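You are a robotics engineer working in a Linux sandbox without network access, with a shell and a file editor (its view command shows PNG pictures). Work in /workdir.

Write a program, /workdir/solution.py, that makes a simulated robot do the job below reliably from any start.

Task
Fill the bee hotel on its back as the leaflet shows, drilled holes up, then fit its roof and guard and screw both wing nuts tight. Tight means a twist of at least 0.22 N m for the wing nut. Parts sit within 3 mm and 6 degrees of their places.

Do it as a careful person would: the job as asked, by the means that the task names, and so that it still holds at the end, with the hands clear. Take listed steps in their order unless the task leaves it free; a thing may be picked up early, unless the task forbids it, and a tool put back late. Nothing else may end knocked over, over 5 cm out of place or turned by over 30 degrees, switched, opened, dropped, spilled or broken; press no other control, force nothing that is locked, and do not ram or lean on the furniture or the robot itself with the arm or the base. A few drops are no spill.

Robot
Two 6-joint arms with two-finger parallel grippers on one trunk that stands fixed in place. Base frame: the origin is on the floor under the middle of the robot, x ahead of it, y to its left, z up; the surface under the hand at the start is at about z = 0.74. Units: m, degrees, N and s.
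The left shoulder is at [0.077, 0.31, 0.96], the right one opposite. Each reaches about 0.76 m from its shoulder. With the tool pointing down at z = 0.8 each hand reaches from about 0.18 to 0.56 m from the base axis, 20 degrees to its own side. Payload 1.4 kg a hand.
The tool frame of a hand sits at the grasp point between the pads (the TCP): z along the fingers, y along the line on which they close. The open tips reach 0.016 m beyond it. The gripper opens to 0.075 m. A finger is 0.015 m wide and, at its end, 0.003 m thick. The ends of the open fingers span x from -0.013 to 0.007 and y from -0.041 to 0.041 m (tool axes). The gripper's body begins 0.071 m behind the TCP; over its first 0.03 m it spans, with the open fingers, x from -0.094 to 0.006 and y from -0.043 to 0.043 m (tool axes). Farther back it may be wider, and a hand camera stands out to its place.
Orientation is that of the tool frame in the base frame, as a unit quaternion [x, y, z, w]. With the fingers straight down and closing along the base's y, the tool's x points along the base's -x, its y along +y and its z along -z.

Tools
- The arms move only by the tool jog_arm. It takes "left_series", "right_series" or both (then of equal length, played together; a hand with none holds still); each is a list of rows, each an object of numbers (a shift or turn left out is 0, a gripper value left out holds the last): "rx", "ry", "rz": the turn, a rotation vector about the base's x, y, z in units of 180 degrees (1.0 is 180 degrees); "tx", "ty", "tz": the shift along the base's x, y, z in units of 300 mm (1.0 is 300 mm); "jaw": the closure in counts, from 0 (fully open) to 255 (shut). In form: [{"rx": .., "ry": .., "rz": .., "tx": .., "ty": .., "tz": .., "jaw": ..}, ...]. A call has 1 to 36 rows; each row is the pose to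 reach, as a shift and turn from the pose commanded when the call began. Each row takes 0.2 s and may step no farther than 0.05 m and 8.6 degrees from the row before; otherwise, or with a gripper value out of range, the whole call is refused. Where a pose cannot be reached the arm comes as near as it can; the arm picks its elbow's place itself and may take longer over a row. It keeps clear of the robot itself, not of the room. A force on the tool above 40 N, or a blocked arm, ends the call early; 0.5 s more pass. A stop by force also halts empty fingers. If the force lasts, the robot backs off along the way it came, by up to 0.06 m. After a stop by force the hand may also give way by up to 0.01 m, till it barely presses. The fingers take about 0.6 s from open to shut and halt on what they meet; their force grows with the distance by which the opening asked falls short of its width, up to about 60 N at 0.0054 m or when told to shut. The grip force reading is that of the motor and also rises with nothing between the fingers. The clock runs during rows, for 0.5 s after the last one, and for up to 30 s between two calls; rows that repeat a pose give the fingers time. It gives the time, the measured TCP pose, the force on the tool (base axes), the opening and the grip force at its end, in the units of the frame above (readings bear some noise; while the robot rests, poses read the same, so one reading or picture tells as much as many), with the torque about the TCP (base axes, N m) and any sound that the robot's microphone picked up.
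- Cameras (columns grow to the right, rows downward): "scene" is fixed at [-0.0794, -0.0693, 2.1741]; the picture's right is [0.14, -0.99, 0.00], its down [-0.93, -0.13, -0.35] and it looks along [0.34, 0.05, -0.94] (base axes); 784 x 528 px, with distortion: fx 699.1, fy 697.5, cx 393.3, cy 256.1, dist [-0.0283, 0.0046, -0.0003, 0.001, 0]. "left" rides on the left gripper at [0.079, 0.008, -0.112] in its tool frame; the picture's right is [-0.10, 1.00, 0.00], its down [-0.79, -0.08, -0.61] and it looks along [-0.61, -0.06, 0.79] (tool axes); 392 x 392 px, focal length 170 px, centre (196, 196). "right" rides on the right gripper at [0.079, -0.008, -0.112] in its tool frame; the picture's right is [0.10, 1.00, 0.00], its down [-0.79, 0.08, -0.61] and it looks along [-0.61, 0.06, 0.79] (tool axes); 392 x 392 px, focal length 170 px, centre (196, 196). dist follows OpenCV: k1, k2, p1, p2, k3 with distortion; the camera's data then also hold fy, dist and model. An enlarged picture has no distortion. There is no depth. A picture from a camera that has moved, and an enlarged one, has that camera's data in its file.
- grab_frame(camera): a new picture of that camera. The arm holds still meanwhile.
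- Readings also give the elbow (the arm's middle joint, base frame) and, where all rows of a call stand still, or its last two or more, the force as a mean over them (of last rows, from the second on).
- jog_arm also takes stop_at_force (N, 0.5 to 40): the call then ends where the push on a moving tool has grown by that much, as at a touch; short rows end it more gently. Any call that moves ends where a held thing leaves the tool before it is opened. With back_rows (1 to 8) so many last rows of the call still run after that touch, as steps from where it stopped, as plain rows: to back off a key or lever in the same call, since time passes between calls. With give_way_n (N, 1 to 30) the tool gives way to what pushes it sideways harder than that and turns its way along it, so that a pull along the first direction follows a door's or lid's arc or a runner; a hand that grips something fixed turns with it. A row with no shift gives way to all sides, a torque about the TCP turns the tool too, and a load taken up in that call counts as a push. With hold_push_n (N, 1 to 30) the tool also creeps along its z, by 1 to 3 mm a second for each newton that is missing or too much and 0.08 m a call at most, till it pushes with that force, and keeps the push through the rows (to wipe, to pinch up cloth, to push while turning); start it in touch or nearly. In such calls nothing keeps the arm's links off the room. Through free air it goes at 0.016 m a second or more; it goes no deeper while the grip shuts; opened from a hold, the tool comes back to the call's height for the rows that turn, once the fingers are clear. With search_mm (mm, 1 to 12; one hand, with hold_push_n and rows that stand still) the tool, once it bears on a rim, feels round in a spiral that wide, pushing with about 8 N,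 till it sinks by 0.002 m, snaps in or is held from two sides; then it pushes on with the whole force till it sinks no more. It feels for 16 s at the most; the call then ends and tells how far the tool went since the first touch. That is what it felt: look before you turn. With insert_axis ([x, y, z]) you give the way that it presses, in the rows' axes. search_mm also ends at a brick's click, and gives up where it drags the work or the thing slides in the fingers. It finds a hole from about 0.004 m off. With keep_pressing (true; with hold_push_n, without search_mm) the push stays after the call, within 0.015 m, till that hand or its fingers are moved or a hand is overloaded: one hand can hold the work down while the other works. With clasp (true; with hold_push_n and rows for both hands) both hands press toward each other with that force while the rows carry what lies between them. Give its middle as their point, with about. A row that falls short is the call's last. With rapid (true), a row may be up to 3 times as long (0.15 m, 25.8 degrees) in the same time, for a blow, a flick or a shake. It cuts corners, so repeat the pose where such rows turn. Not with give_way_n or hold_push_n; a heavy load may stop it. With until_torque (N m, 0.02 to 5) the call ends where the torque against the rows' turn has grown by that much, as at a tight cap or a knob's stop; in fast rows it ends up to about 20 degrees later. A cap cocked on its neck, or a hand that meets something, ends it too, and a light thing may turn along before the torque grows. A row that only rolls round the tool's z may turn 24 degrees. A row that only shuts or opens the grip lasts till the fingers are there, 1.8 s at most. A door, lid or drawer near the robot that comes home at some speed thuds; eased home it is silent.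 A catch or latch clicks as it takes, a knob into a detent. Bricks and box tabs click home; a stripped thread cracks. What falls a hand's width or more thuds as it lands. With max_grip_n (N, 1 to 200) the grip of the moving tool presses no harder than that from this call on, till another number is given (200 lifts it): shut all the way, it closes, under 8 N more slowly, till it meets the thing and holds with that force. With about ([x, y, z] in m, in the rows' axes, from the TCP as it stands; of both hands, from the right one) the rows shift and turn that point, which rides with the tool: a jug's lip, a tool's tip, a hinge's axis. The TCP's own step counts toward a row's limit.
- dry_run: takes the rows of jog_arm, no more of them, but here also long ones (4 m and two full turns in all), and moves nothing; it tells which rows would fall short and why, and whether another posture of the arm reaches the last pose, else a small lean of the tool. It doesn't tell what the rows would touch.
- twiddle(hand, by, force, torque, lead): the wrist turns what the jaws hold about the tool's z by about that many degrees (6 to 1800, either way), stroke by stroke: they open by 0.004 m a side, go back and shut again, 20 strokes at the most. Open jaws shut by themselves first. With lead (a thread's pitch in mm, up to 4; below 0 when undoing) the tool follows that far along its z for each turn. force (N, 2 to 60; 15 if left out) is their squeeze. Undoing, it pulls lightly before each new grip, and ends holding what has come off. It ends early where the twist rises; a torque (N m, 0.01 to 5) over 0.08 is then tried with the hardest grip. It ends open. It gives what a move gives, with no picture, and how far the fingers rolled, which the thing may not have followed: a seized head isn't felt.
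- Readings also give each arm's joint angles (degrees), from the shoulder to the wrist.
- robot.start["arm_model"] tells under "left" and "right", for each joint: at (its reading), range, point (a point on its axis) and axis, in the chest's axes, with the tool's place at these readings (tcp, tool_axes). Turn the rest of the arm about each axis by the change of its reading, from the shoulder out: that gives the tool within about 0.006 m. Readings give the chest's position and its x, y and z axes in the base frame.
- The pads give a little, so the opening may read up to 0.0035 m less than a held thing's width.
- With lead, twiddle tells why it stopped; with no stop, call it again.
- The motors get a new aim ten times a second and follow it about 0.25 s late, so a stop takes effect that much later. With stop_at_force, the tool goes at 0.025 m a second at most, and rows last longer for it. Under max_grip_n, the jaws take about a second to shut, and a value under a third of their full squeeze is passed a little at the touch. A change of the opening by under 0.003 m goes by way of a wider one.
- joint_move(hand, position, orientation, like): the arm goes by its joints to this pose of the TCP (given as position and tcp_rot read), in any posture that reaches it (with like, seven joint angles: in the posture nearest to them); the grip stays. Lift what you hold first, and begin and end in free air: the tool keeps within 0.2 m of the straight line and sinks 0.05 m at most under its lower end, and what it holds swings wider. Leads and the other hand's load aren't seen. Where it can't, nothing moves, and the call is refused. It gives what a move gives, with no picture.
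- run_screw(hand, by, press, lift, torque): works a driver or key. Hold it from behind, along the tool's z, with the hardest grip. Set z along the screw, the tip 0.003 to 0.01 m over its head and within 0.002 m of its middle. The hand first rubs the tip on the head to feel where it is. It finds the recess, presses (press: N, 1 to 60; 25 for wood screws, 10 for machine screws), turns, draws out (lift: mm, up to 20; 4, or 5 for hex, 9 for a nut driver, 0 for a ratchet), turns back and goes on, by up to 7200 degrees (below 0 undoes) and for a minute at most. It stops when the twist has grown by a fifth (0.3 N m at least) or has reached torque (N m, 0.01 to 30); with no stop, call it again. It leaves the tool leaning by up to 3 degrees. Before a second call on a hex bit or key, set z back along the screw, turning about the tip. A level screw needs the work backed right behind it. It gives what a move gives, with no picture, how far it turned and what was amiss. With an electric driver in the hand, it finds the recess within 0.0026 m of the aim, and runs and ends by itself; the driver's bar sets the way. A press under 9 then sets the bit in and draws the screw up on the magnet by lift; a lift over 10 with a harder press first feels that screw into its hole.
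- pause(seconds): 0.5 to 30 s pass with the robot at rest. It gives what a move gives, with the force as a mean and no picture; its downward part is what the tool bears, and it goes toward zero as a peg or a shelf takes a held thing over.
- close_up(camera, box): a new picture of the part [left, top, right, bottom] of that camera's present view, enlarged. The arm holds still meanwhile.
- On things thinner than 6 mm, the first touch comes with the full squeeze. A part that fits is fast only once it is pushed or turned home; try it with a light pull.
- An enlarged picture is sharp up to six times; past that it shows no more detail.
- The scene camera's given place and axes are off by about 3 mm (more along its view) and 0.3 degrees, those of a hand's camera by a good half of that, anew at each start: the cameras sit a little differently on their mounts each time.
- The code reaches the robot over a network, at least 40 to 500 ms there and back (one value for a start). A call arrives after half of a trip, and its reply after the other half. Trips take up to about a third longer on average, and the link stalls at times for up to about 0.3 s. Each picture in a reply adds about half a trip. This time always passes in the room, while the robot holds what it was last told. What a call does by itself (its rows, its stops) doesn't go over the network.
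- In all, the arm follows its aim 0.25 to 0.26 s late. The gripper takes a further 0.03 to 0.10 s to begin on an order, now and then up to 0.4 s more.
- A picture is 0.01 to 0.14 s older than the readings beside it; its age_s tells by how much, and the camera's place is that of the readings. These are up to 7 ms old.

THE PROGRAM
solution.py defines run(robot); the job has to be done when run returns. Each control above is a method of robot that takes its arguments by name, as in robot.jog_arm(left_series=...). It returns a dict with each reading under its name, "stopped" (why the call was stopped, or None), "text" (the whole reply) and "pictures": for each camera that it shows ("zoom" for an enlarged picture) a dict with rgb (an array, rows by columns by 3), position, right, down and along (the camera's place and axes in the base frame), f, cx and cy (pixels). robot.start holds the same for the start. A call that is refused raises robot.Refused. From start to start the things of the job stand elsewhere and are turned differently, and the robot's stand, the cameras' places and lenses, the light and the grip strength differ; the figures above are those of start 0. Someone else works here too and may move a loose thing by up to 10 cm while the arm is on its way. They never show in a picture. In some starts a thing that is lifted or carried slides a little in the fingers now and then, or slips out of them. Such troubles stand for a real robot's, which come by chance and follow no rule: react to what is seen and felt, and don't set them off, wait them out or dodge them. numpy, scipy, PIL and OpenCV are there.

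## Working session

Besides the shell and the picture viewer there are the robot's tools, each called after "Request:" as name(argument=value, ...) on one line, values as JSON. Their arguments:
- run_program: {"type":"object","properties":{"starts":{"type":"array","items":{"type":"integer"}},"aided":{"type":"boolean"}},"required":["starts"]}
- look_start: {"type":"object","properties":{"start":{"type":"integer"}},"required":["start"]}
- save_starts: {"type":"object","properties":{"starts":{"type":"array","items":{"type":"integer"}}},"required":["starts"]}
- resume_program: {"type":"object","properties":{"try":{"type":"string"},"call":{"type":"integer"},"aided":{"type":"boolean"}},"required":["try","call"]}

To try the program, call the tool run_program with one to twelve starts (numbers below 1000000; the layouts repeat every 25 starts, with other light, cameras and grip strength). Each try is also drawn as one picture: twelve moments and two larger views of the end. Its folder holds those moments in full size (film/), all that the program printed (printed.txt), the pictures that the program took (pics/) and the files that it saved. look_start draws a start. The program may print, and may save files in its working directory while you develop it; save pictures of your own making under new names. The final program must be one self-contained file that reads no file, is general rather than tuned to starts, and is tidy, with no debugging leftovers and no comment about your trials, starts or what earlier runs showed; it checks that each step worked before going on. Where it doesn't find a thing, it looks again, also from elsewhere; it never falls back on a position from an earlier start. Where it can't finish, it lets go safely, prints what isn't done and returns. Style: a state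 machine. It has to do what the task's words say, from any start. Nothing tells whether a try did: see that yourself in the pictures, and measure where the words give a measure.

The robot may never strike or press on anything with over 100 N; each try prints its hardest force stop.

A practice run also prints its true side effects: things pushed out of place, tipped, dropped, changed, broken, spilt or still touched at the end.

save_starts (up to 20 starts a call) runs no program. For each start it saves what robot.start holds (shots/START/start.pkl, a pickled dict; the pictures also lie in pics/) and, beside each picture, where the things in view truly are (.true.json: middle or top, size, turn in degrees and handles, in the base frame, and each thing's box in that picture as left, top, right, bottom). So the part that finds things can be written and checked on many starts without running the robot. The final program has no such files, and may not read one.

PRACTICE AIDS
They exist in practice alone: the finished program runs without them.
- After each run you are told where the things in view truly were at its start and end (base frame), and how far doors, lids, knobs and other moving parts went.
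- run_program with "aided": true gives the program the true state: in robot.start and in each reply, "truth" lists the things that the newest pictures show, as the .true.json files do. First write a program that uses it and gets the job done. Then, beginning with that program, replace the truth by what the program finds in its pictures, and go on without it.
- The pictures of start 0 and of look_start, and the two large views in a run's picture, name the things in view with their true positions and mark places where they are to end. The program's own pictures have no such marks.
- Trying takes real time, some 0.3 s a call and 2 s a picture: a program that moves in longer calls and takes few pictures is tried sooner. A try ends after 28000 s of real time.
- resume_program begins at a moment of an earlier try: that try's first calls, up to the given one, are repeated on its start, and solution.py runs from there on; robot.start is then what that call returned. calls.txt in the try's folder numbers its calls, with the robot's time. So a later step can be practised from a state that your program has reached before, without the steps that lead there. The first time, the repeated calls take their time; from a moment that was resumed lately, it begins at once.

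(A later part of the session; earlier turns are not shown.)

```bash
cd /workdir; cat src/cam.py src/fit.py src/plan.py src/arm.py
```

```text
from kinds import *


class View:
    """A hand camera's picture. T has the columns right, down, along and the eye; `hand` hides part of it."""

    def __init__(self, data, T, hand, wood=None):
        self.rgb = np.ascontiguousarray(data["rgb"], np.uint8)
        self.T = T
        self.f = float(data["f"])
        self.centre = vec(data["cx"], data["cy"]) - 0.5
        self.size = vec(self.rgb.shape[1], self.rgb.shape[0])
        self.hand = hand
        self.wood = self.table_colour() if wood is None else wood

    @property
    def eye(self):
        return self.T[:3, 3]

    @property
    @functools.lru_cache(8)
    def tone(self):
        """The picture on a scale where the table top is a neutral grey, whatever the light and the camera."""
        scale = np.sqrt(np.arange(256)[:, None, None] * 0.5 / self.wood + 0.02).astype(np.float32)
        return cv2.GaussianBlur(cv2.LUT(self.rgb, scale), (0, 0), 0.7)

    def table_colour(self):
        x, y = np.meshgrid(np.arange(0.3, 0.65, 0.005), np.arange(-0.4, 0.4, 0.005))
        points = np.stack([x.ravel(), y.ravel(), np.full(x.size, TABLE)], 1)
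        u, v = self.project(points[self.shows(points)]).astype(int).T
        return np.median(self.rgb[v, u], axis=0) + 1.0

    def clear(self):
        """1 where the hand leaves the picture free."""
        u, v = np.meshgrid(*((np.arange(64) + 0.5) * n / 64 - 0.5 for n in self.size))
        far = self.eye + 0.3 * self.rays(np.stack([u.ravel(), v.ravel()], 1))
        return (~self.hand.hides(self.eye, far, 0.003)).reshape(64, 64).astype(np.float32)

    def free(self, others):
        """1 where neither the hand nor the other bodies are in the picture."""
        free = cv2.resize(self.clear, self.rgb.shape[1::-1])
        for body in others:
            corners = body.corners + 0.003 * np.sign(body.corners - body.middle)
            corners = corners[self.depth(corners) > 0.03]
            if len(corners):
                cv2.fillConvexPoly(free, cv2.convexHull(self.project(corners).astype(np.int32)), 0.0)
        return free

    def depth(self, points):
        return (points - self.eye) @ self.T[:3, 2]

    def project(self, points):
        local = (points - self.eye) @ self.T[:3, :3]
        return self.f * local[..., :2] / np.maximum(local[..., 2:], 1e-4) + self.centre

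    def rays(self, uv):
        flat = (np.asarray(uv, float) - self.centre) / self.f
        return flat @ self.T[:3, :2].T + self.T[:3, 2]

    def on_level(self, uv, z):
        d = self.rays(uv)
        return self.eye + d * ((z - self.eye[2]) / d[..., 2])[..., None]

    def across(self, points, tangents):
        """Pixels of edge points, the edges' normals there, and pixels along these per metre of a point's shift."""
        uv = self.project(points)
        along = self.project(points + 1e-4 * tangents) - uv
        normals = np.stack([-along[:, 1], along[:, 0]], 1) / (np.linalg.norm(along, axis=1)[:, None] + 1e-12)
        local = np.column_stack([self.f * normals, -(normals * (uv - self.centre)).sum(1)])
        return uv, normals, local @ self.T[:3, :3].T / self.depth(points)[:, None]

    def shows(self, points, others=()):
        """Which points lie in the picture, hidden neither by the hand nor by the other bodies."""
        uv = self.project(points)
        shown = (self.depth(points) > 0.02) & (uv > 3).all(1) & (uv < self.size - 4).all(1)
        if shown.any():
            shown &= ~self.hand.hides(self.eye, points, 0.0015)
            sight = unit(points.mean(0) - self.eye)
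            for body in others:
                aside = norm(cross(body.middle - self.eye, sight))
                if aside < body.shape.radius + np.ptp(points, axis=0).max():
                    shown &= ~body.hides(self.eye, points, 0.0003)
        return shown


def camera_pose(data):
    return pose(orthonormal(np.array([data["right"], data["down"], data["along"]], float).T), data["position"])
from cam import *

EDGE_SHARING = 4


def spread(across, up, tilt, spin, axes=np.eye(3), pivot=np.zeros(3)):
    """How well a pose is known beforehand, as an information matrix.

    The figures are metres and degrees along the given axes, and hold for the point at `pivot` from its origin."""
    sigma = np.concatenate([np.broadcast_to(across, 2), [up], np.radians([*np.broadcast_to(tilt, 2), spin])])
    frame = np.kron(np.eye(2), axes)
    frame[3:, :3] = np.cross(pivot, axes.T).T
    return frame @ np.diag(sigma ** -2.0) @ frame.T


class Fit(Body):
    """A shape laid on its edges in pictures: `quality` is the share of them that were met, `seen` the share in view."""

    def __init__(self, shape, T, quality=0.0, seen=0.0, information=None):
        super().__init__(shape, T)
        self.quality, self.seen, self.information = quality, seen, information


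def visible_edges(view, body, others):
    """The body's edge points and directions that the picture can show, and their share of all that face the eye."""
    eye = body.local(view.eye)
    points, tangents = body.shape.edges(eye)
    facing = body.shape.entry(eye, points, -0.0003) >= 1
    sight = (points - eye) / np.linalg.norm(points - eye, axis=1)[:, None]
    facing &= np.abs((sight * tangents).sum(1)) < 0.97
    points, tangents = points[facing], tangents[facing]
    world = apply(body.T, points)
    shown = view.shows(world, others)
    return points[shown], tangents[shown], float(shown.mean())


def edge_peaks(view, uv, normals, reach):
    """Along each normal: the offsets of the sharp edges within reach, and how much each one counts."""
    steps = np.arange(-reach - 3, reach + 3.01, 0.5, dtype=np.float32)
    along = np.stack([normals[:, 1], -normals[:, 0]], 1)
    grid = (uv[:, None] + normals[:, None] * steps[None, :, None]).astype(np.float32)
    slopes = []
    for k in (-1.3, 1.3):
        line = cv2.remap(view.tone, grid + (k * along[:, None]).astype(np.float32), None, cv2.INTER_LINEAR,
                         borderMode=cv2.BORDER_REPLICATE)
        slopes.append(line[:, 2:] - line[:, :-2])
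    slope = np.sqrt(np.maximum((slopes[0] * slopes[1]).sum(2), 0))
    before, here, after = slope[:, 3:-5], slope[:, 4:-4], slope[:, 5:-3]
    sharp = np.maximum(here - 0.6 * np.minimum(slope[:, :-8], slope[:, 8:]), 0) * ((here >= after) & (here > before))
    offsets = steps[5:-5] + 0.25 * np.clip((before - after) / np.minimum(before - 2 * here + after, -1e-9), -1, 1)
    best = np.argsort(-sharp, axis=1)[:, :4]
    sharp = np.take_along_axis(sharp, best, 1)
    return np.take_along_axis(offsets, best, 1), sharp ** 2 / (sharp ** 2 + 0.014 ** 2) * (1 + np.minimum(sharp, 0.1) * 3)


def fit_edges(views, shape, guess, prior, reach, others=(), start=None, slack=0.0):
    """Move the shape from its guessed pose, by up to about `reach` metres, onto the edges in the pictures.

    `slack` is the distance by which each picture may be off to the side."""
    T, asides = guess if start is None else start, np.zeros(2 * len(views))
    belief = np.eye(6 + len(asides))
    belief[:6, :6] = prior
    for stage in (1.0, 0.5, 0.0):
        rows, offsets, weights, widths, seen = [], [], [], [], 0.0
        for k, view in enumerate(views):
            points, tangents, share = visible_edges(view, Body(shape, T), others)
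            seen = max(seen, share)
            if len(points) < 4:
                continue
            world = apply(T, points)
            uv, normals, pull = view.across(world, tangents @ T[:3, :3].T)
            scale = np.median(np.linalg.norm(pull, axis=1))
            finest = math.hypot(0.75, 0.25 * slack * scale)
            pixels = float(np.clip(stage * reach * scale, 3 * finest, 24))
            found = edge_peaks(view, uv + slack * scale * asides[2 * k:2 * k + 2], normals, round(pixels))
            own = np.zeros((len(uv), len(asides)))
            own[:, 2 * k:2 * k + 2] = slack * scale * normals
            rows.append(np.hstack([pull, np.cross(world - T[:3, 3], pull), own]))
            offsets.append(found[0])
            weights.append(found[1])
            widths.append(np.tile([pixels, finest], (len(uv), 1)))
        if not rows:
            return Fit(shape, T)
        rows, offsets, weights, widths = (np.concatenate(a) for a in (rows, offsets, weights, widths))
        step, back = np.zeros(len(belief)), np.append(difference(guess, T), -asides)
        for narrow in (0.6, 0.45, 0.3, 0.22, 0.15):
            sigma = np.maximum(widths[:, 0] * narrow, widths[:, 1])
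            votes = weights * np.exp(-0.5 * ((offsets - (rows @ step)[:, None]) / sigma[:, None]) ** 2)
            total = votes.sum(1)
            trust = total / (total + 0.25) / sigma ** 2 / EDGE_SHARING
            information = rows.T @ (rows * trust[:, None])
            target = (votes * offsets).sum(1) / (total + 1e-9)
            step = np.linalg.solve(information + belief, rows.T @ (trust * target) + belief @ back)
        T, asides = nudged(T, step[:6]), asides + step[6:]
    return Fit(shape, T, float(np.minimum(votes.max(1), 1).mean()), seen, information[:6, :6])


def sweep(view, body, others, reach):
    """The body's pose after the level shift, within reach, that lays its edges best on the picture's."""
    points, tangents, _ = visible_edges(view, body, others)
    if len(points) < 8:
        return body.T
    world = apply(body.T, points)
    uv, normals, pull = view.across(world, tangents @ body.T[:3, :3].T)
    step = max(reach / 12, 1.2 / np.median(np.linalg.norm(pull, axis=1)))
    steps = np.arange(-int(reach / step), int(reach / step) + 1) * step
    shifts = np.array([(x, y, 0) for x in steps for y in steps])
    grid = view.project(world + shifts[:, None]).astype(np.float32)
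    soft = cv2.GaussianBlur(view.tone, (0, 0), 0.5 * step * np.median(np.linalg.norm(pull, axis=1)))
    dx, dy = (cv2.remap(cv2.Sobel(soft, cv2.CV_32F, *order, scale=0.25), grid, None, cv2.INTER_LINEAR)
              for order in ((1, 0), (0, 1)))
    across = ((dx * normals[:, :1] + dy * normals[:, 1:]) ** 2).sum(2)
    total = (dx * dx + dy * dy).sum(2)
    score = ((2 * across - total) / (total + 0.03 ** 2)).mean(1) - 0.03 * (shifts ** 2).sum(1) / reach ** 2
    return shifted(body.T, shifts[np.argmax(score)])
from fit import *


def tint_share(tone, tint):
    r, g, b = np.moveaxis(np.log(tone + 0.01), -1, 0)
    along, across = (r - g) * tint[0] + (g - b) * tint[1], (r - g) * tint[1] - (g - b) * tint[0]
    return np.clip((1.4 * along - 0.7 * np.abs(across)) / np.dot(tint, tint) - 0.1, 0, 1)


class Plan:
    """Pictures laid on one level and averaged, as if seen from straight above; rows run along x, columns along y.

    What shows the other bodies is left out."""

    def __init__(self, views, z, low, high, cell, others=()):
        self.z, self.low, self.cell = z, np.array(low, float), cell
        self.x, self.y = np.meshgrid(*(np.arange(a, b, cell) for a, b in zip(low, high)), indexing="ij", copy=False)
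        weight, colour, edges = (np.zeros((*self.x.shape, layers), np.float32) for layers in (1, 3, 2))
        for view in views:
            self.add(view, others, weight, colour, edges)
        self.colour = (colour / (weight + 1e-6) * (weight > 0.01)).astype(np.float16)
        self.edges = (edges / (weight + 0.02)).astype(np.float16)

    def add(self, view, others, total, colour, edges):
        rough = np.stack([self.x[::8, ::8], self.y[::8, ::8], np.full_like(self.x[::8, ::8], self.z)], -1)
        uv = view.project(rough)
        near = np.linalg.norm(rough - view.eye, axis=2) < 2.2 * (view.eye[2] - self.z)
        rows, columns = np.nonzero(near & (uv > 0).all(2) & (uv < view.size).all(2))
        if not len(rows):
            return
        part = tuple(slice(max(8 * k.min() - 8, 0), 8 * k.max() + 8) for k in (rows, columns))
        sight = (np.stack([self.x[part], self.y[part], np.full_like(self.x[part], self.z)], -1) - view.eye).astype(np.float32)
        local = cv2.transform(sight, view.T[:3, :3].T)
        depth = np.maximum(local[..., 2], 0.03)
        uv = (view.f * local[..., :2] / depth[..., None] + view.centre).astype(np.float32)
        steep = -sight[..., 2] / np.sqrt(cv2.transform(sight * sight, np.ones((1, 3))))
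        weight = cv2.erode(cv2.remap(view.free(others), uv, None, cv2.INTER_LINEAR), np.ones((3, 3)))
        weight *= steep ** 3 / (0.5 + (depth / (view.f * self.cell)) ** 2)
        tone = cv2.remap(view.tone, uv, None, cv2.INTER_LINEAR, borderMode=cv2.BORDER_REPLICATE)
        dx, dy = (cv2.Sobel(tone, cv2.CV_32F, *order, scale=0.25) for order in ((0, 1), (1, 0)))
        xx, yy, xy = (cv2.transform(a * b, np.ones((1, 3))) for a, b in ((dx, dx), (dy, dy), (dx, dy)))
        total[part] += weight[..., None]
        colour[part] += weight[..., None] * tone
        edges[part] += cv2.merge([xx - yy, 2 * xy]) * (weight / (xx + yy + 0.12 ** 2))[..., None]

    def place(self, index):
        return vec(*(self.low + np.array(index) * self.cell), self.z)

    def blank(self, score, body):
        """Rule out the cells under a body."""
        cells = ((body.corners[:, :2] - self.low) / self.cell)[:, ::-1].astype(np.int32)
        cv2.fillConvexPoly(score, cv2.convexHull(cells), 0.0)

    def tinted(self, tint):
        """From 0 to 1: how far each cell's colour has gone from the table's toward this redness and yellowness."""
        return tint_share(self.colour.astype(np.float32), tint)

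    def detail(self):
        """How much each cell's neighbourhood changes in every direction; lines, grain and shadows count little."""
        colour = self.colour.astype(np.float32)
        shown = cv2.erode(colour.any(2).astype(np.float32), np.ones((5, 5)))
        colour += 2 * (colour - colour.mean(2, keepdims=True))
        dx, dy = (cv2.Sobel(colour, cv2.CV_32F, *order) for order in ((0, 1), (1, 0)))
        xx, yy, xy = (cv2.GaussianBlur((a * b).sum(2) * shown, (0, 0), 0.006 / self.cell) for a, b in ((dx, dx), (dy, dy), (dx, dy)))
        return np.sqrt(np.maximum(xx + yy - np.hypot(xx - yy, 2 * xy), 0))

    def along(self, degrees):
        """For each cell, how clearly an edge runs through it in this direction."""
        a = math.radians(2 * degrees)
        return cv2.transform(self.edges.astype(np.float32), -vec([math.cos(a), math.sin(a)]))

    def mean_over(self, layers, offsets):
        """For each cell, the mean of what the layers hold, each at its own offset from the cell."""
        total = np.zeros(self.x.shape, np.float32)
        for layer, steps in zip(layers, np.round(offsets[:, :2] / self.cell).astype(int)):
            to, come = (tuple(slice(max(0, way * k), max(0, n + min(0, way * k))) for k, n in zip(steps, total.shape))
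                        for way in (-1, 1))
            total[to] += layer[come]
        return total / len(offsets)


def peaks(score, apart, count):
    """The highest local maxima of a map, at least `apart` cells from each other."""
    score, found = score.copy(), []
    for _ in range(count):
        i, j = np.unravel_index(np.argmax(score), score.shape)
        found.append((float(score[i, j]), (i, j)))
        cv2.circle(score, (int(j), int(i)), int(apart), -9.0, -1)
    return found
from kin import *
from plan import *

FRICTION_BAND, BACKLASH = vec(0.27, 0.4, 0.3, 0.3, 0.25, 0.22), 0.12
ROW_SHIFT, ROW_TURN, ROW_TIME, MOST_ROWS = 0.047, math.radians(8.2), 0.2, 36
STIFFNESS = np.radians([80, 80, 80, 10, 10, 5])
SHAKES = np.outer([1.2, -1, 0.8, -0.65, 0.5, -0.4, 0.3, -0.2, 0, 0, 0, 0], [0.6, 1, -1, 1, 0.7, 0.7])
FULL_GAP, HEAVY = 0.075, 1.0
NO_PUSH = np.zeros(6)


class Setback(Exception):
    """A step did not work."""


class Slip(Setback):
    """What the hand held has left it."""


class Load:
    """A thing in the hand: its pose in the tool frame as gripped and as last seen, its width, and the weight borne."""

    def __init__(self, thing, T, width):
        self.thing, self.gripped, self.T, self.width, self.weight = thing, T, T, width, thing.kind.weight
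        self.misfits = 0


def wrist_play(q):
    """The hand's weight takes up the play of the fourth joint."""
    return np.multiply.outer(0.27 * np.tanh((179 - q[..., 1:4].sum(-1)) / 7), np.eye(6)[3])


def row_cost(A, B):
    """How many rows of the greatest length lie between two poses."""
    d = difference(B, A)
    return max(norm(d[:3]) / ROW_SHIFT, norm(d[3:]) / ROW_TURN, 1e-6)


def joint_steps(corners):
    """The joint angles at every few degrees along a way."""
    steps = [np.array(corners[0], float)]
    for a, b in zip(corners, corners[1:]):
        steps += list(np.linspace(a, b, int(np.abs(b - a).max() / 3) + 2)[1:])
    return steps


class Arm:
    """One arm: its readings, its calibration, its moves and its camera."""

    def __init__(self, robot, side):
        self.robot, self.side = robot, side
        self.offsets, self.shift, self.mount = np.zeros(6), np.zeros(3), np.zeros(6)
        self.q = self.wood = self.load = None
        self.sag = np.zeros(6)
        self.read(robot.start)
        self.aim = self.q.copy()
        self.lens = robot.start["pictures"][side]
        self.camera = inv(forward(side, self.q)) @ camera_pose(self.lens)

    def follow(self, motors):
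        """Take over new motor angles; the first link trails its motor by the backlash."""
        first = motors[0] if self.q is None else np.clip(self.q[0], motors[0] - BACKLASH, motors[0] + BACKLASH)
        self.q = vec(first, *motors[1:])

    def read(self, reply):
        side = self.side
        q = np.array(reply[side + "_joint angles"], float)[[0, 1, 3, 4, 5, 6]]
        scale = np.repeat([1 / 0.0002, 1 / 0.001], 3)
        miss = difference(pose(quat_matrix(reply[side + "_tcp_rot"]), reply[side + "_position"]), forward(side, q))
        J = jacobian(side, q) * scale[:, None]
        self.follow(q + np.degrees(np.linalg.solve(J.T @ J + np.eye(6) / 0.0007 ** 2, J.T @ (miss * scale))))
        self.gap = reply[side + "_finger_gap"]
        self.reply = reply

    @property
    def T(self):
        """Where the tool truly is."""
        return self.tool(self.q)

    def tool(self, q):
        return shifted(forward(self.side, q + self.offsets + wrist_play(q + self.offsets)), self.shift)

    def joints(self, T):
        """The joint readings at which the tool is truly at T."""
        q = inverse(self.side, shifted(T, -self.shift))
        return q - wrist_play(q) - self.offsets

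    def look(self, point=None, size=None):
        """A new picture: the whole view, or an enlarged one that spans `size` metres around the point."""
        if point is None:
            return self.view(self.robot.grab_frame(camera=self.side)["pictures"][self.side])
        local = apply(inv(self.T @ nudged(self.camera, self.mount)), point)
        scale, width = self.lens["f"] / max(local[2], 0.02), len(self.lens["rgb"])
        half = np.clip(scale * size / 2, width / 12, width / 2)
        u, v = np.clip(scale * local[:2] + (self.lens["cx"], self.lens["cy"]), half, width - half)
        return self.crop([u - half, v - half, u + half, v + half])

    def crop(self, box):
        return self.view(self.robot.close_up(camera=self.side, box=[float(b) for b in box])["pictures"]["zoom"])

    def view(self, data):
        motors = inverse(self.side, camera_pose(data) @ inv(self.camera))
        if np.isfinite(motors).all():
            self.follow(motors)
        hand = Body(hand_shape(round(self.gap * 1000)), self.T)
        view = View(data, self.T @ nudged(self.camera, self.mount), hand, self.wood)
        self.wood = view.wood
        return view

    def spheres(self, gap=None):
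        return hand_spheres(round(1000 * (self.gap if gap is None else gap)), -MIRROR[self.side])

    def outline(self, gap=None):
        """Balls that fill the hand and its load, in the tool frame."""
        load = [placed(self.load.T, self.load.thing.shape.spheres)] if self.load else []
        return np.vstack([self.spheres(gap), *load])

    def held(self):
        return [Body(self.load.thing.shape, self.T @ self.load.T)] if self.load else []

    def station(self, radius, azimuth, lean, height):
        """Joint angles that put the camera at this distance from the shoulder's axis, `azimuth` to the outer side."""
        R = tool_axes(-MIRROR[self.side] * azimuth, lean)
        eye = ARM_BASE[self.side] * (1, 1, 0) + turn(Z, -MIRROR[self.side] * azimuth) @ vec(radius, 0, height)
        return np.clip(self.joints(pose(R, eye - R @ self.camera[:3, 3])), JOINT_LOW + 1, JOINT_HIGH - 1)

    def command(self, q, push=NO_PUSH, bearing=0.0):
        """What to ask of the soft joints so that they rest at q and exert the push (force, torque).

        They carry the load, or let it press on its support with `bearing` newtons."""
        if self.load is not None:
            lever = forward(self.side, q)[:3, :3] @ apply(self.load.T, self.load.thing.shape.middle)
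            push = push + (self.load.weight - bearing) * np.append(Z, cross(lever, Z))
        return q + self.sag + (jacobian(self.side, q).T @ push / STIFFNESS if push.any() else 0)

    def play(self, path, gap=None, **options):
        """Command these joint angles row by row; False if the twist asked for ended the move."""
        if not np.isfinite(path).all():
            raise Setback("the way is out of reach")
        corners, path = [self.aim] + list(np.clip(path, JOINT_LOW, JOINT_HIGH)), []
        for a, b in zip(corners, corners[1:]):
            rows = row_cost(forward(self.side, a), forward(self.side, b)) / (2.9 if options.get("rapid") else 1.02)
            path += list(np.linspace(a, b, int(rows) + 2)[1:])
        for first in range(0, len(path), MOST_ROWS):
            part, start = path[first:first + MOST_ROWS], forward(self.side, self.aim)
            steps = [difference(forward(self.side, q), start) / np.repeat([0.3, math.pi], 3) for q in part]
            rows = [dict(zip(("tx", "ty", "tz", "rx", "ry", "rz"), map(float, step))) for step in steps]
            if gap is not None:
                rows = [dict(row, jaw=int(np.clip(round(255 * (1 - gap / FULL_GAP)), 0, 255))) for row in rows]
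            self.read(self.robot.jog_arm(**{self.side + "_series": rows}, **options))
            stop = self.reply["stopped"] or next((key for key in self.reply if "out of reach" in key), None)
            self.aim = self.q.copy() if stop else part[-1]
            if stop and "until_torque" in options and "torque grew" in stop:
                return False
            self.check_load(stop)
            if stop:
                raise Setback(stop)
        return True

    def check_load(self, doubt):
        if self.load is not None and doubt:
            self.read(self.robot.pause(seconds=1.5))
        if self.load is not None and self.gap < self.load.width - 0.006:
            raise Slip(f"the {self.load.thing.kind.name} left the fingers")

    def jump(self, q):
        """Go by the joints; afterwards the commanded pose is known exactly."""
        T = forward(self.side, q)
        self.read(self.robot.joint_move(hand=self.side, position=T[:3, 3].tolist(),
                                        orientation=matrix_quat(T[:3, :3]).tolist()))
        self.aim = np.array(q)

    def timed(self, corners, speed=1.0):
        """Rows from the present command through these joint angles that start and end gently."""
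        fine = joint_steps([self.aim] + list(corners))
        poses = [forward(self.side, q) for q in fine]
        cost = np.cumsum([0] + [row_cost(a, b) for a, b in zip(poses, poses[1:])]) / speed
        count = 1
        while True:
            pace = np.minimum(np.minimum(np.arange(count) + 1, count - np.arange(count)) / 3, 1)
            if pace.sum() >= cost[-1]:
                break
            count += 1
        marks = np.cumsum(pace) / pace.sum() * cost[-1]
        return list(np.stack([np.interp(marks, cost, joint) for joint in np.transpose(fine)], 1))

    def travel(self, corners, rest=0, gap=None):
        """Swing through these joint angles, and wait for `rest` rows at the last."""
        aims = [self.command(q) for q in corners]
        aims[-1] += FRICTION_BAND * np.sign(aims[-1] - ([self.aim] + aims)[-2])
        heavy = self.load is not None and self.load.weight > HEAVY
        self.play(self.timed(aims, 0.5 if heavy else 1.0) + aims[-1:] * rest, gap)

    def settle(self, T, tolerance, tries=2):
        """Bring the tool to T: a fading shake works the joints out of their friction, and what remains is learnt."""
        q = self.joints(T)
        for _ in range(tries):
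            aim = self.command(q)
            self.play(self.timed([aim]) + list(aim + SHAKES))
            miss = norm((self.T - T)[:3, 3])
            self.sag = np.clip(self.sag + (q - self.q) * (0.9 if miss > 0.003 else 0.5), -2.5, 2.5)
            if miss < tolerance:
                break

    def glide(self, A, B, speed, rest=True):
        """Move the tool straight from A to B, leading it by the joints' friction; at rest the lead is dropped."""
        d = difference(B, A)
        count = max(2, math.ceil(max(norm(d[:3]), 0.15 * norm(d[3:])) / speed / ROW_TIME))
        line = self.joints(np.array([between(A, B, s) for s in np.linspace(0, 1, count + 1)]))
        if not np.isfinite(line).all():
            raise Setback("the way is out of reach")
        lead = FRICTION_BAND * np.clip((line[-1] - line[0]) / 0.4, -1, 1)
        path = [self.command(q) + lead for q in line[1:]]
        self.play(path + path[-1:] * 2 + ([path[-1] - lead] if rest else []))

    def led(self, poses, bearing=0.0):
        """Rows through these tool poses that lead each joint by its friction."""
        line = self.joints(np.array(poses))
        return [self.command(q, bearing=bearing) + FRICTION_BAND * np.clip((q - last) / 0.2, -1, 1)
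                for last, q in zip(line, line[1:])]

    def wiggle(self, T, radius, bearing):
        """Let the load bear down and circle round T, widening and narrowing again, rocking about the vertical."""
        self.play(self.led([nudged(T, radius * math.sin(s) * vec(math.cos(11 * s), math.sin(11 * s), 0, 0, 0, 3 * math.sin(15 * s)))
                            for s in np.linspace(0, math.pi, MOST_ROWS + 1)], bearing))

    def push(self, force, twist=0.0):
        """Press down and twist clockwise from where the tool is, without forcing it sideways."""
        aim = self.command(self.q, vec(0, 0, -force, 0, 0, -twist))
        self.play(self.timed([aim], 0.3) + [aim] * 2)

    def take(self, load):
        self.load = load
        if load.weight > HEAVY:
            self.push(0)

    def open(self, gap):
        self.load = None
        self.play([self.aim], gap)

    def shut(self, force):
        self.play([self.aim], 0.0, max_grip_n=force)
```

```bash
cd /workdir; cat src/world.py src/planner.py
```

```text
from find import *
from arm import *
import collections

TOUCHING, ROOMY, FAR_OFF = 0.002, 0.012, 0.03
BLOCKER_COST = 15.0
UNSEEN_TOP = TABLE + 0.078
PROBE = 0.008


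def gaps(poses, spheres, bodies, most=FAR_OFF):
    """For each pose of the spheres, their least distance to each body, up to `most`."""
    centres = carried(poses, spheres[:, :3]).reshape(-1, 3)
    radii = np.tile(spheres[:, 3], len(poses))
    low, high, reach = centres.min(0), centres.max(0), most + spheres[:, 3].max()
    found = np.full((len(poses), len(bodies)), most)
    for k, body in enumerate(bodies):
        if norm(body.middle - body.middle.clip(low, high)) < body.shape.radius + reach:
            local = body.local(centres)
            near = np.flatnonzero((np.abs(local - body.shape.middle) - body.shape.half).max(1) < radii + most)
            for part in np.array_split(near, len(near) // 8000 + 1) if len(near) else ():
                np.minimum.at(found[:, k], part // len(spheres), body.shape.distance(local[part]) - radii[part])
    return found


def lowest(poses, spheres):
    return (carried(poses, spheres[:, :3])[..., 2] - spheres[:, 3]).min(-1)


class World:
    """All that is known of the table: the things on it and the room between them."""

    def __init__(self):
        self.things = [Thing(TRUNK, np.eye(4))]
        self.in_hand, self.reserved = [], []

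    def one(self, kind):
        return next((thing for thing in self.things if thing.kind is kind), None)

    def loose(self, kind):
        return [thing for thing in self.things if thing.kind is kind and thing.seat is None]

    def hotel(self):
        """The case and the parts fitted to it."""
        return [thing for thing in self.things if thing.kind is CASE or thing.seat is not None]

    def landmark(self):
        """The piece by which the hotel is seen best."""
        return next((part for part in self.hotel() if part.kind is GUARD), self.one(CASE))

    def missing(self, wanted):
        return wanted - collections.Counter(thing.kind for thing in self.things if thing.seat is None)

    def without(self, *things):
        """What stands on the table, but for these things."""
        return [thing for thing in self.things if thing not in things and thing not in self.in_hand]

    def known(self, *but):
        return self.without(self.one(TRUNK), *but)

    def solids(self, *but):
        """The things that can hide others."""
        return [thing for thing in self.known(*but) if thing.kind not in GROUND]

    def take(self, thing):
        self.in_hand = self.hotel() if thing.kind is CASE else [thing]

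    def put(self, thing, T):
        self.in_hand = []
        self.move(thing, T)

    def forget(self, thing):
        self.in_hand = []
        self.things = self.without(thing)

    def reserve(self, site):
        """Keep the room free that the case and its roof take at this pose."""
        self.reserved = [Body(CASE.shape, site), Body(ROOF.shape, site @ ROOF_PLACE.T)]

    def move(self, thing, T):
        """Note a thing's new pose; the parts of the hotel go together."""
        case = self.one(CASE)
        if thing.seat is not None:
            thing, T = case, T @ inv(thing.seat)
        thing.T = T
        for part in self.things:
            if part.seat is not None:
                part.T = case.T @ part.seat

    def crowding(self, poses, spheres, others, target=None, roomy=ROOMY):
        """What it costs to be at each pose among the others, and which loose ones would first have to go.

        The table, the tray and the thing to be gripped may be approached very closely."""
        room = np.column_stack([gaps(poses, spheres, others, roomy), lowest(poses, spheres) - TABLE])
        room += TOUCHING * np.array([other.kind in GROUND or other is target for other in others] + [True])
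        stays = np.array([other.kind in (*FIXED, CASE) or other.seat is not None or other is target for other in others] + [True])
        blocked = room < TOUCHING
        cost = excess(-room.clip(TOUCHING), -roomy, 0.45 * roomy).sum(1) + BLOCKER_COST * blocked.sum(1)
        cost[(blocked & stays).any(1)] = np.inf
        return cost, [[others[k] for k in np.flatnonzero(row)] for row in blocked[:, :-1]]

    def spots(self, arm, thing, radius, count=6):
        """Level, free places in easy reach of the arm where a thing of this radius can be set down, with their costs."""
        x, y = np.meshgrid(np.arange(0.2, 0.56, 0.012), np.arange(-0.72, 0.72, 0.012))
        points = np.stack([x.ravel(), y.ravel(), np.full(x.size, TABLE)], 1)
        away = np.linalg.norm((points - ARM_BASE[arm.side])[:, :2], axis=1)
        x, y, _ = self.one(BENCH).local(points).T
        keep = (np.abs(away - 0.37) < 0.13) & (np.minimum(x - TABLE_FRONT, np.minimum(TABLE_LEFT - y, y - TABLE_RIGHT)) > radius + 0.03)
        points, cost = points[keep], excess(np.abs(away[keep] - 0.37), 0.03, 0.05)
        ground = [other for other in self.things if other.kind in GROUND]
        for slab in ground:
            points[(np.abs(slab.local(points)[:, :2]) < np.subtract(TRAY_HALF, radius + PROBE)).all(1), 2] = TRAY
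        steps = np.linspace(-radius, radius, round(radius / PROBE) + 2)
        disc = np.array([(a, b, PROBE + 0.001, PROBE) for a in steps for b in steps if math.hypot(a, b) < radius + PROBE])
        poses = shifted(np.eye(4), points)
        cost[gaps(poses, disc, ground, 0.001).min(1) < 0] = np.inf
        others = [other for other in self.solids(thing) if other.seat is None] + self.reserved
        room = gaps(poses, vec(0, 0, 0.01, radius)[None], others, 0.07).min(1)
        cost += np.where(room > 0.015, excess(-room, -0.07, 0.025), np.inf)
        found = []
        while len(found) < count and np.isfinite(cost).any():
            best = np.argmin(cost)
            found.append((points[best], cost[best]))
            cost[np.linalg.norm(points - points[best], axis=1) < 0.045] = np.inf
        return found

    def route(self, arm, goal, gap=None):
        """Corners of a way for the arm to these joint angles: up, across above everything, and down."""
        if joint_margin(goal) < -1:
            raise Setback("the goal is out of reach")
        spheres, others = arm.outline(max(arm.gap, gap or 0)), self.without()
        level = TABLE + 0.03 if self.one(CASE) in self.in_hand else UNSEEN_TOP
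        middle = arm.station(0.3, -MIRROR[arm.side] * heading(arm.tool((arm.q + goal) / 2)[:3, 3] - ARM_BASE[arm.side]), 20, 1.12)
        for height in level + np.arange(0.008, 0.16, 0.015):
            up, down = rise(arm, arm.q, spheres, height), rise(arm, goal, spheres, height)[::-1]
            for detour in ([], [middle]):
                poses = np.array([arm.tool(q) for q in joint_steps([up[-1], *detour, down[0]])])
                room = gaps(poses, spheres, others)
                needed = [min(0.018, room[0, k] - 0.002, room[-1, k] - 0.002) if other.kind in (TRUNK, LEAFLET) else 0.018
                          for k, other in enumerate(others)]
                if lowest(poses, spheres).min() > level and (room > needed).all():
                    return up[1:] + detour + down
        raise Setback("there is no free way for the arm")


def rise(arm, q, spheres, height):
    """Joint angles from q straight up till the spheres are above the height; the hand leans out where it has to."""
    corners, T = [q], arm.tool(q)
    across = cross(unit((T[:3, 3] - ARM_BASE[arm.side]) * (1, 1, 0)), Z)
    while lowest(T, spheres) < height - 0.001:
        T = shifted(T, min(0.025, height - lowest(T, spheres)) * Z)
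        poses = np.array([turned(T, turn(across, lean), T[:3, 3]) for lean in range(0, 25, 3)])
        reached = np.flatnonzero(joint_margin(arm.joints(poses)) > 1.5)
        if not len(reached):
            break
        T = poses[reached[0]]
        corners.append(arm.joints(T))
    return corners
from world import *

HOVER, LOOK_HEIGHT = 0.04, 0.011
SPARE_GAPS, RELEASE_GAP = (0.022, 0.011), 0.009
REGRIP_COST = 9.0
COMPARTMENTS = [(a * 0.055, b * 0.045, 0) for a in (-1, 1) for b in (-1, 1)]


class Goals:
    """Poses at which a thing may be let go, with what each costs and the things that lie in its way."""

    def __init__(self, poses, costs, place=None, blockers=None):
        self.poses, self.costs, self.place = np.array(poses).reshape(-1, 4, 4), np.array(costs, float), place
        self.blockers = blockers or [[]] * len(self.costs)


class Transfer:
    """One pick and one release. `frame` is the thing's own frame turned by a symmetry, `hand` the tool's pose in it."""

    def __init__(self, arm, thing, grip, frame, hand, gap, release):
        self.arm, self.thing, self.grip, self.frame, self.hand, self.gap = arm, thing, grip, frame, hand, gap
        self.release, self.cost, self.blockers = release, release.cost, list(release.blockers)

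    @property
    def T(self):
        return self.thing.T @ self.frame @ self.hand


class Release:
    """Where a held thing is to be let go: in its place, or on the table when that is None."""

    def __init__(self, cost=np.inf, T=None, place=None, gap=None, blockers=()):
        self.cost, self.T, self.place, self.gap, self.blockers = cost, T, place, gap, blockers


def way_out(hands):
    """The direction in which open fingers leave a thing: upward, along their pads."""
    closing = hands[..., :3, 1]
    up = Z - closing * closing[..., 2:]
    return up / np.linalg.norm(up, axis=-1, keepdims=True).clip(1e-6)


def lean_of(hands):
    return np.degrees(np.arccos(np.clip(-hands[..., 2, 2], -1, 1)))


def strain(arm, hands, lift, easy_lean, most_lean):
    """What each tool pose costs the arm, which also has to reach it lifted; infinite where it can't."""
    cost, lean = np.full(hands.shape[:-2], np.inf), lean_of(hands)
    keep = lean < most_lean
    q = arm.joints(hands[keep])
    margin = np.minimum(joint_margin(q), joint_margin(arm.joints(shifted(hands[keep], lift * Z))))
    cost[keep] = np.where(margin > 2.5, excess(-margin, -14, 7) + (q[:, 5] / 150) ** 2 + (lean[keep] / easy_lean) ** 2, np.inf)
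    return cost


def cheapest(costs, count):
    order = np.argsort(costs, axis=None)[:count]
    return order[np.isfinite(costs.ravel()[order])]


class Planner:
    """Chooses the arm, the grip and the goal for the next move of a thing."""

    def __init__(self, world, arms):
        self.world, self.arms, self.failures, self.settled = world, arms, [], None

    def shun(self, hand):
        """Make poses like this one, at which a step has failed, dearer."""
        self.failures.append(hand)

    def shunned(self, hands):
        cost = np.zeros(hands.shape[:-2])
        for failed in self.failures:
            near = np.linalg.norm(hands[..., :3, 3] - failed[:3, 3], axis=-1) < 0.025
            cost += 2.0 * near * ((hands[..., :3, :3] * failed[:3, :3]).sum((-1, -2)) > 2.85)
        return cost

    def insertions(self, thing, place):
        seat = self.world.one(CASE).T @ place.T
        others = [other for other in self.world.without(thing, *self.world.hotel()) if other.kind is not TRUNK]
        cost, blockers = self.world.crowding(seat[None], thing.shape.spheres, others, roomy=0.004)
        poses = [shifted(seat, height * Z) @ same for height in place.releases for same in place.turns]
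        heights = np.array(place.releases)
        costs = np.repeat(cost + 60 * heights + excess(heights, place.catches[-1] - 0.0035, 0.002), len(place.turns))
        return Goals(poses, costs, place, blockers * len(poses))

    def rests(self, arm, thing):
        """Ways to set a thing down: upright, or if need be lying with its top toward the arm."""
        kind, poses, costs = thing.kind, [], []
        tilts = (0, -12, 12, -22, 22) if kind is NUT else (0,)
        standing = [(turn(X, tilt), range(0, 360, 15), REGRIP_COST + abs(tilt) / 15) for tilt in tilts]
        lying = [(R @ same, None, 2.5 * REGRIP_COST) for R, _, _ in kind.postures[1:] for same in (UPRIGHT, turn(Z, 180))]
        for postures in (standing, lying):
            radius = max((np.linalg.norm(((kind.shape.corners - kind.shape.middle) @ R.T)[:, :2], axis=1).max()
                          for R, _, _ in postures), default=0)
            for spot, spot_cost in self.world.spots(arm, thing, radius) if postures else ():
                for R, yaws, cost in postures:
                    facing = heading(ARM_BASE[arm.side] - spot) - heading(R[:, 2])
                    for yaw in yaws or facing + np.arange(-45, 46, 15):
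                        poses.append(kind.resting(turn(Z, yaw) @ R, *spot))
                        costs.append(cost + spot_cost)
        return Goals(poses, costs)

    def pick_costs(self, arm, thing):
        """The tool poses for each grip, symmetry and skew, and what each costs before looking at the room."""
        kind = thing.kind
        hands = thing.T @ kind.symmetries[:, None] @ np.array([grip.skewed for grip in kind.grips])[:, None]
        costs = strain(arm, hands, 0.03, 35, 80) + (SKEWS / 9) ** 2 + (SKEWS != 0) + self.shunned(hands)
        return hands, costs + np.array([grip.cost for grip in kind.grips])[:, None, None]

    def roof_costs(self, poses):
        """For each pose of the case, the strain of bringing the roof there; it is too large to be set down on the way."""
        best = np.full(len(poses), 30.0 * len(self.world.loose(ROOF)))
        for roof in self.world.loose(ROOF):
            for arm in self.arms:
                picks = self.pick_costs(arm, roof)[1].min((1, 2))
                usable = cheapest(picks, 60)
                hands = poses[:, None] @ ROOF_PLACE.T @ np.array([grip.T for grip in ROOF.grips])[usable]
                costs = picks[usable] + strain(arm, hands, ROOF_PLACE.entry + LOOK_HEIGHT + 0.015, 15, 30)
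                best = np.minimum(best, costs.min(1, initial=np.inf))
        return best

    def site_costs(self, poses):
        """How well the case would stand at each pose for the rest of the job, and what lies in its way there."""
        def farthest(side, points):
            return np.linalg.norm(carried(poses, points)[..., :2] - ARM_BASE[side][:2], axis=-1).max(-1)

        world = self.world
        cost = excess(farthest("left", COMPARTMENTS), 0.46, 0.04) + excess(farthest("right", COMPARTMENTS), 0.48, 0.06)
        cost += excess(farthest("right", [(0, 0.125, 0)]), 0.47, 0.04)
        for stud in (vec(STUD_X, 0, 0), vec(-STUD_X, 0, 0)):
            cost += excess(np.minimum(*(farthest(side, [stud]) for side in ARM_BASE)), 0.43, 0.015)
        feet = CASE.shape.spheres[CASE.shape.spheres[:, 2] < 0.02] + (0, 0, 0.001, 0)
        eaves = placed(ROOF_PLACE.T, ROOF.shape.spheres[ROOF.shape.spheres[:, 2] < 0.02])
        for spheres, inset, scale in ((feet, 0.025, 0.012), (eaves, 0.005, 0.02)):
            front = carried(inv(world.one(BENCH).T) @ poses, spheres[:, :3])[..., 0].min(-1)
            cost += excess(TABLE_FRONT - front, -inset, scale)
        others = world.without(*world.hotel())
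        large = [other for other in others if other.kind in (*GROUND, LEAFLET, ROOF, GUARD)]
        small = [other for other in others if other not in large and other.kind is not TRUNK]
        blockers = [[] for _ in poses]
        for part in np.array_split(cheapest(cost, 900), 9):
            if len(part):
                room = gaps(poses[part], np.vstack([feet, eaves]), large).min(1)
                cost[part] += np.where(room > 0.004, excess(-room, -0.02, 0.009), np.inf)
                room = gaps(poses[part], feet, small, 0.05)
                cost[part] += np.where(room < 0.015, 6.0, excess(-room, -0.05, 0.025)).sum(1)
                for k, row in zip(part, room < 0.015):
                    blockers[k] = [small[j] for j in np.flatnonzero(row)] or None
                cost[part] += self.roof_costs(poses[part])
        cost[[row == [] for row in blockers]] = np.inf
        return cost, [row or [] for row in blockers]

    def sites(self):
        """The best poses for the case in the lane between the tray and the parts board."""
        case, bench = self.world.one(CASE), self.world.one(BENCH)
        places = [apply(bench.T, (x, y, 0))[:2] for x in np.arange(-0.11, 0.03, 0.015) for y in np.arange(-0.345, -0.23, 0.015)]
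        turns = np.array([turn(Z, heading(bench.T[:, 0]) + yaw) for yaw in range(0, 360, 30)])
        poses = np.array([pose(R, (*place, TABLE)) for R in turns for place in places])
        cost, blockers = self.site_costs(poses)
        best = cheapest(cost + (1 - poses[:, :3, 0] @ case.T[:3, 0]), 60)
        return Goals(poses[best], cost[best], None, [blockers[k] for k in best])

    def better_sites(self):
        """The sites to which the case should be moved; None if it may stay, which holds until it is found elsewhere."""
        case = self.world.one(CASE)
        if self.settled is None or norm(difference(case.T, self.settled) * np.repeat([1, 0.1], 3)) > 0.02:
            sites, bother = self.sites(), 4 if self.world.hotel() == [case] else 15
            if sites.costs.min(initial=np.inf) + bother < self.site_costs(case.T[None])[0][0]:
                return sites
            self.settled = case.T
        return None

    def goal_strain(self, arm, goals, hand):
        """The cost of each goal for a thing held with the tool at `hand` in its frame, before looking at the room."""
        hands = goals.poses @ hand
        costs = goals.costs + self.shunned(hands)
        if arm.load is not None:
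            costs += (3 - (hands[:, :3, :3] * arm.T[:3, :3]).sum((1, 2))) / 8
        if goals.place is None:
            return costs + strain(arm, hands, HOVER, 35, 70)
        return costs + strain(arm, hands, goals.place.entry + LOOK_HEIGHT, 15, 33)

    def release(self, arm, thing, hand, width, options):
        """The best of the goals for a thing held with the tool at `hand` in its frame."""
        best = Release()
        others = self.world.without(*self.world.hotel()) if thing.kind is CASE else self.world.without(thing)
        for goals in options:
            costs = self.goal_strain(arm, goals, hand)
            chosen = cheapest(costs, 100)
            if len(chosen) and costs[chosen[0]] < best.cost:
                gap = min(width + (RELEASE_GAP if goals.place else SPARE_GAPS[0]), FULL_GAP)
                crowding, blockers = self.world.crowding(goals.poses[chosen] @ hand, arm.spheres(gap), others,
                                                         roomy=0.005 if goals.place else ROOMY)
                if arm.load is not None:
                    crowding[[bool(goals.blockers[k] + row) for k, row in zip(chosen, blockers)]] = np.inf
                k = np.argmin(costs[chosen] + crowding)
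                if costs[chosen[k]] + crowding[k] < best.cost:
                    best = Release(costs[chosen[k]] + crowding[k], goals.poses[chosen[k]], goals.place, gap,
                                   goals.blockers[chosen[k]] + blockers[k])
        return best

    def transfer(self, arm, thing, options, limit):
        """The cheapest pick and release by this arm, if there is one under the limit."""
        kind, best = thing.kind, None
        hands, picks = self.pick_costs(arm, thing)
        bounds = picks.min((1, 2))
        for k in np.flatnonzero(bounds < limit):
            bounds[k] += min(self.goal_strain(arm, goals, kind.grips[k].T).min(initial=np.inf) for goals in options)
        for k in np.argsort(bounds):
            if bounds[k] >= limit:
                break
            grip, chosen = kind.grips[k], cheapest(picks[k], 60)
            release = self.release(arm, thing, grip.T, grip.width, options)
            for gap in sorted({min(grip.width + spare, FULL_GAP) for spare in SPARE_GAPS}, reverse=True):
                if release.cost + picks[k].min() >= limit:
                    break
                crowding, blockers = self.world.crowding(hands[k].reshape(-1, 4, 4)[chosen], arm.spheres(gap), self.world.without(), thing)
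                costs = picks[k].ravel()[chosen] + crowding + release.cost
                j = np.argmin(costs)
                if costs[j] < limit:
                    same, skew = divmod(chosen[j], len(SKEWS))
                    best = Transfer(arm, thing, grip, kind.symmetries[same], grip.skewed[skew], gap, release)
                    best.cost = limit = costs[j]
                    best.blockers += blockers[j]
        return best

    def options(self, arm, thing, place, sites):
        """The goals for a thing: its place, if that is due, and spots on the table; for the case, its sites."""
        if thing.kind is CASE:
            return [sites]
        return ([self.insertions(thing, place)] if place else []) + [self.rests(arm, thing)]

    def best(self, things, place=None, sites=None):
        """The cheapest transfer of any of the things, by either arm."""
        best = None
        pairs = [(norm((thing.middle - ARM_BASE[arm.side])[:2]), thing, arm) for thing in things for arm in self.arms]
        pairs = sorted((entry for entry in pairs if entry[0] < 0.79), key=lambda entry: abs(entry[0] - 0.35))
        for direct in (True, False) if place else (False,):
            for _, thing, arm in pairs:
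                limit = best.cost if best else 200.0
                if direct or limit > REGRIP_COST + 2:
                    options = [self.insertions(thing, place)] if direct else self.options(arm, thing, None, sites)
                    best = self.transfer(arm, thing, options, limit) or best
        return best
```

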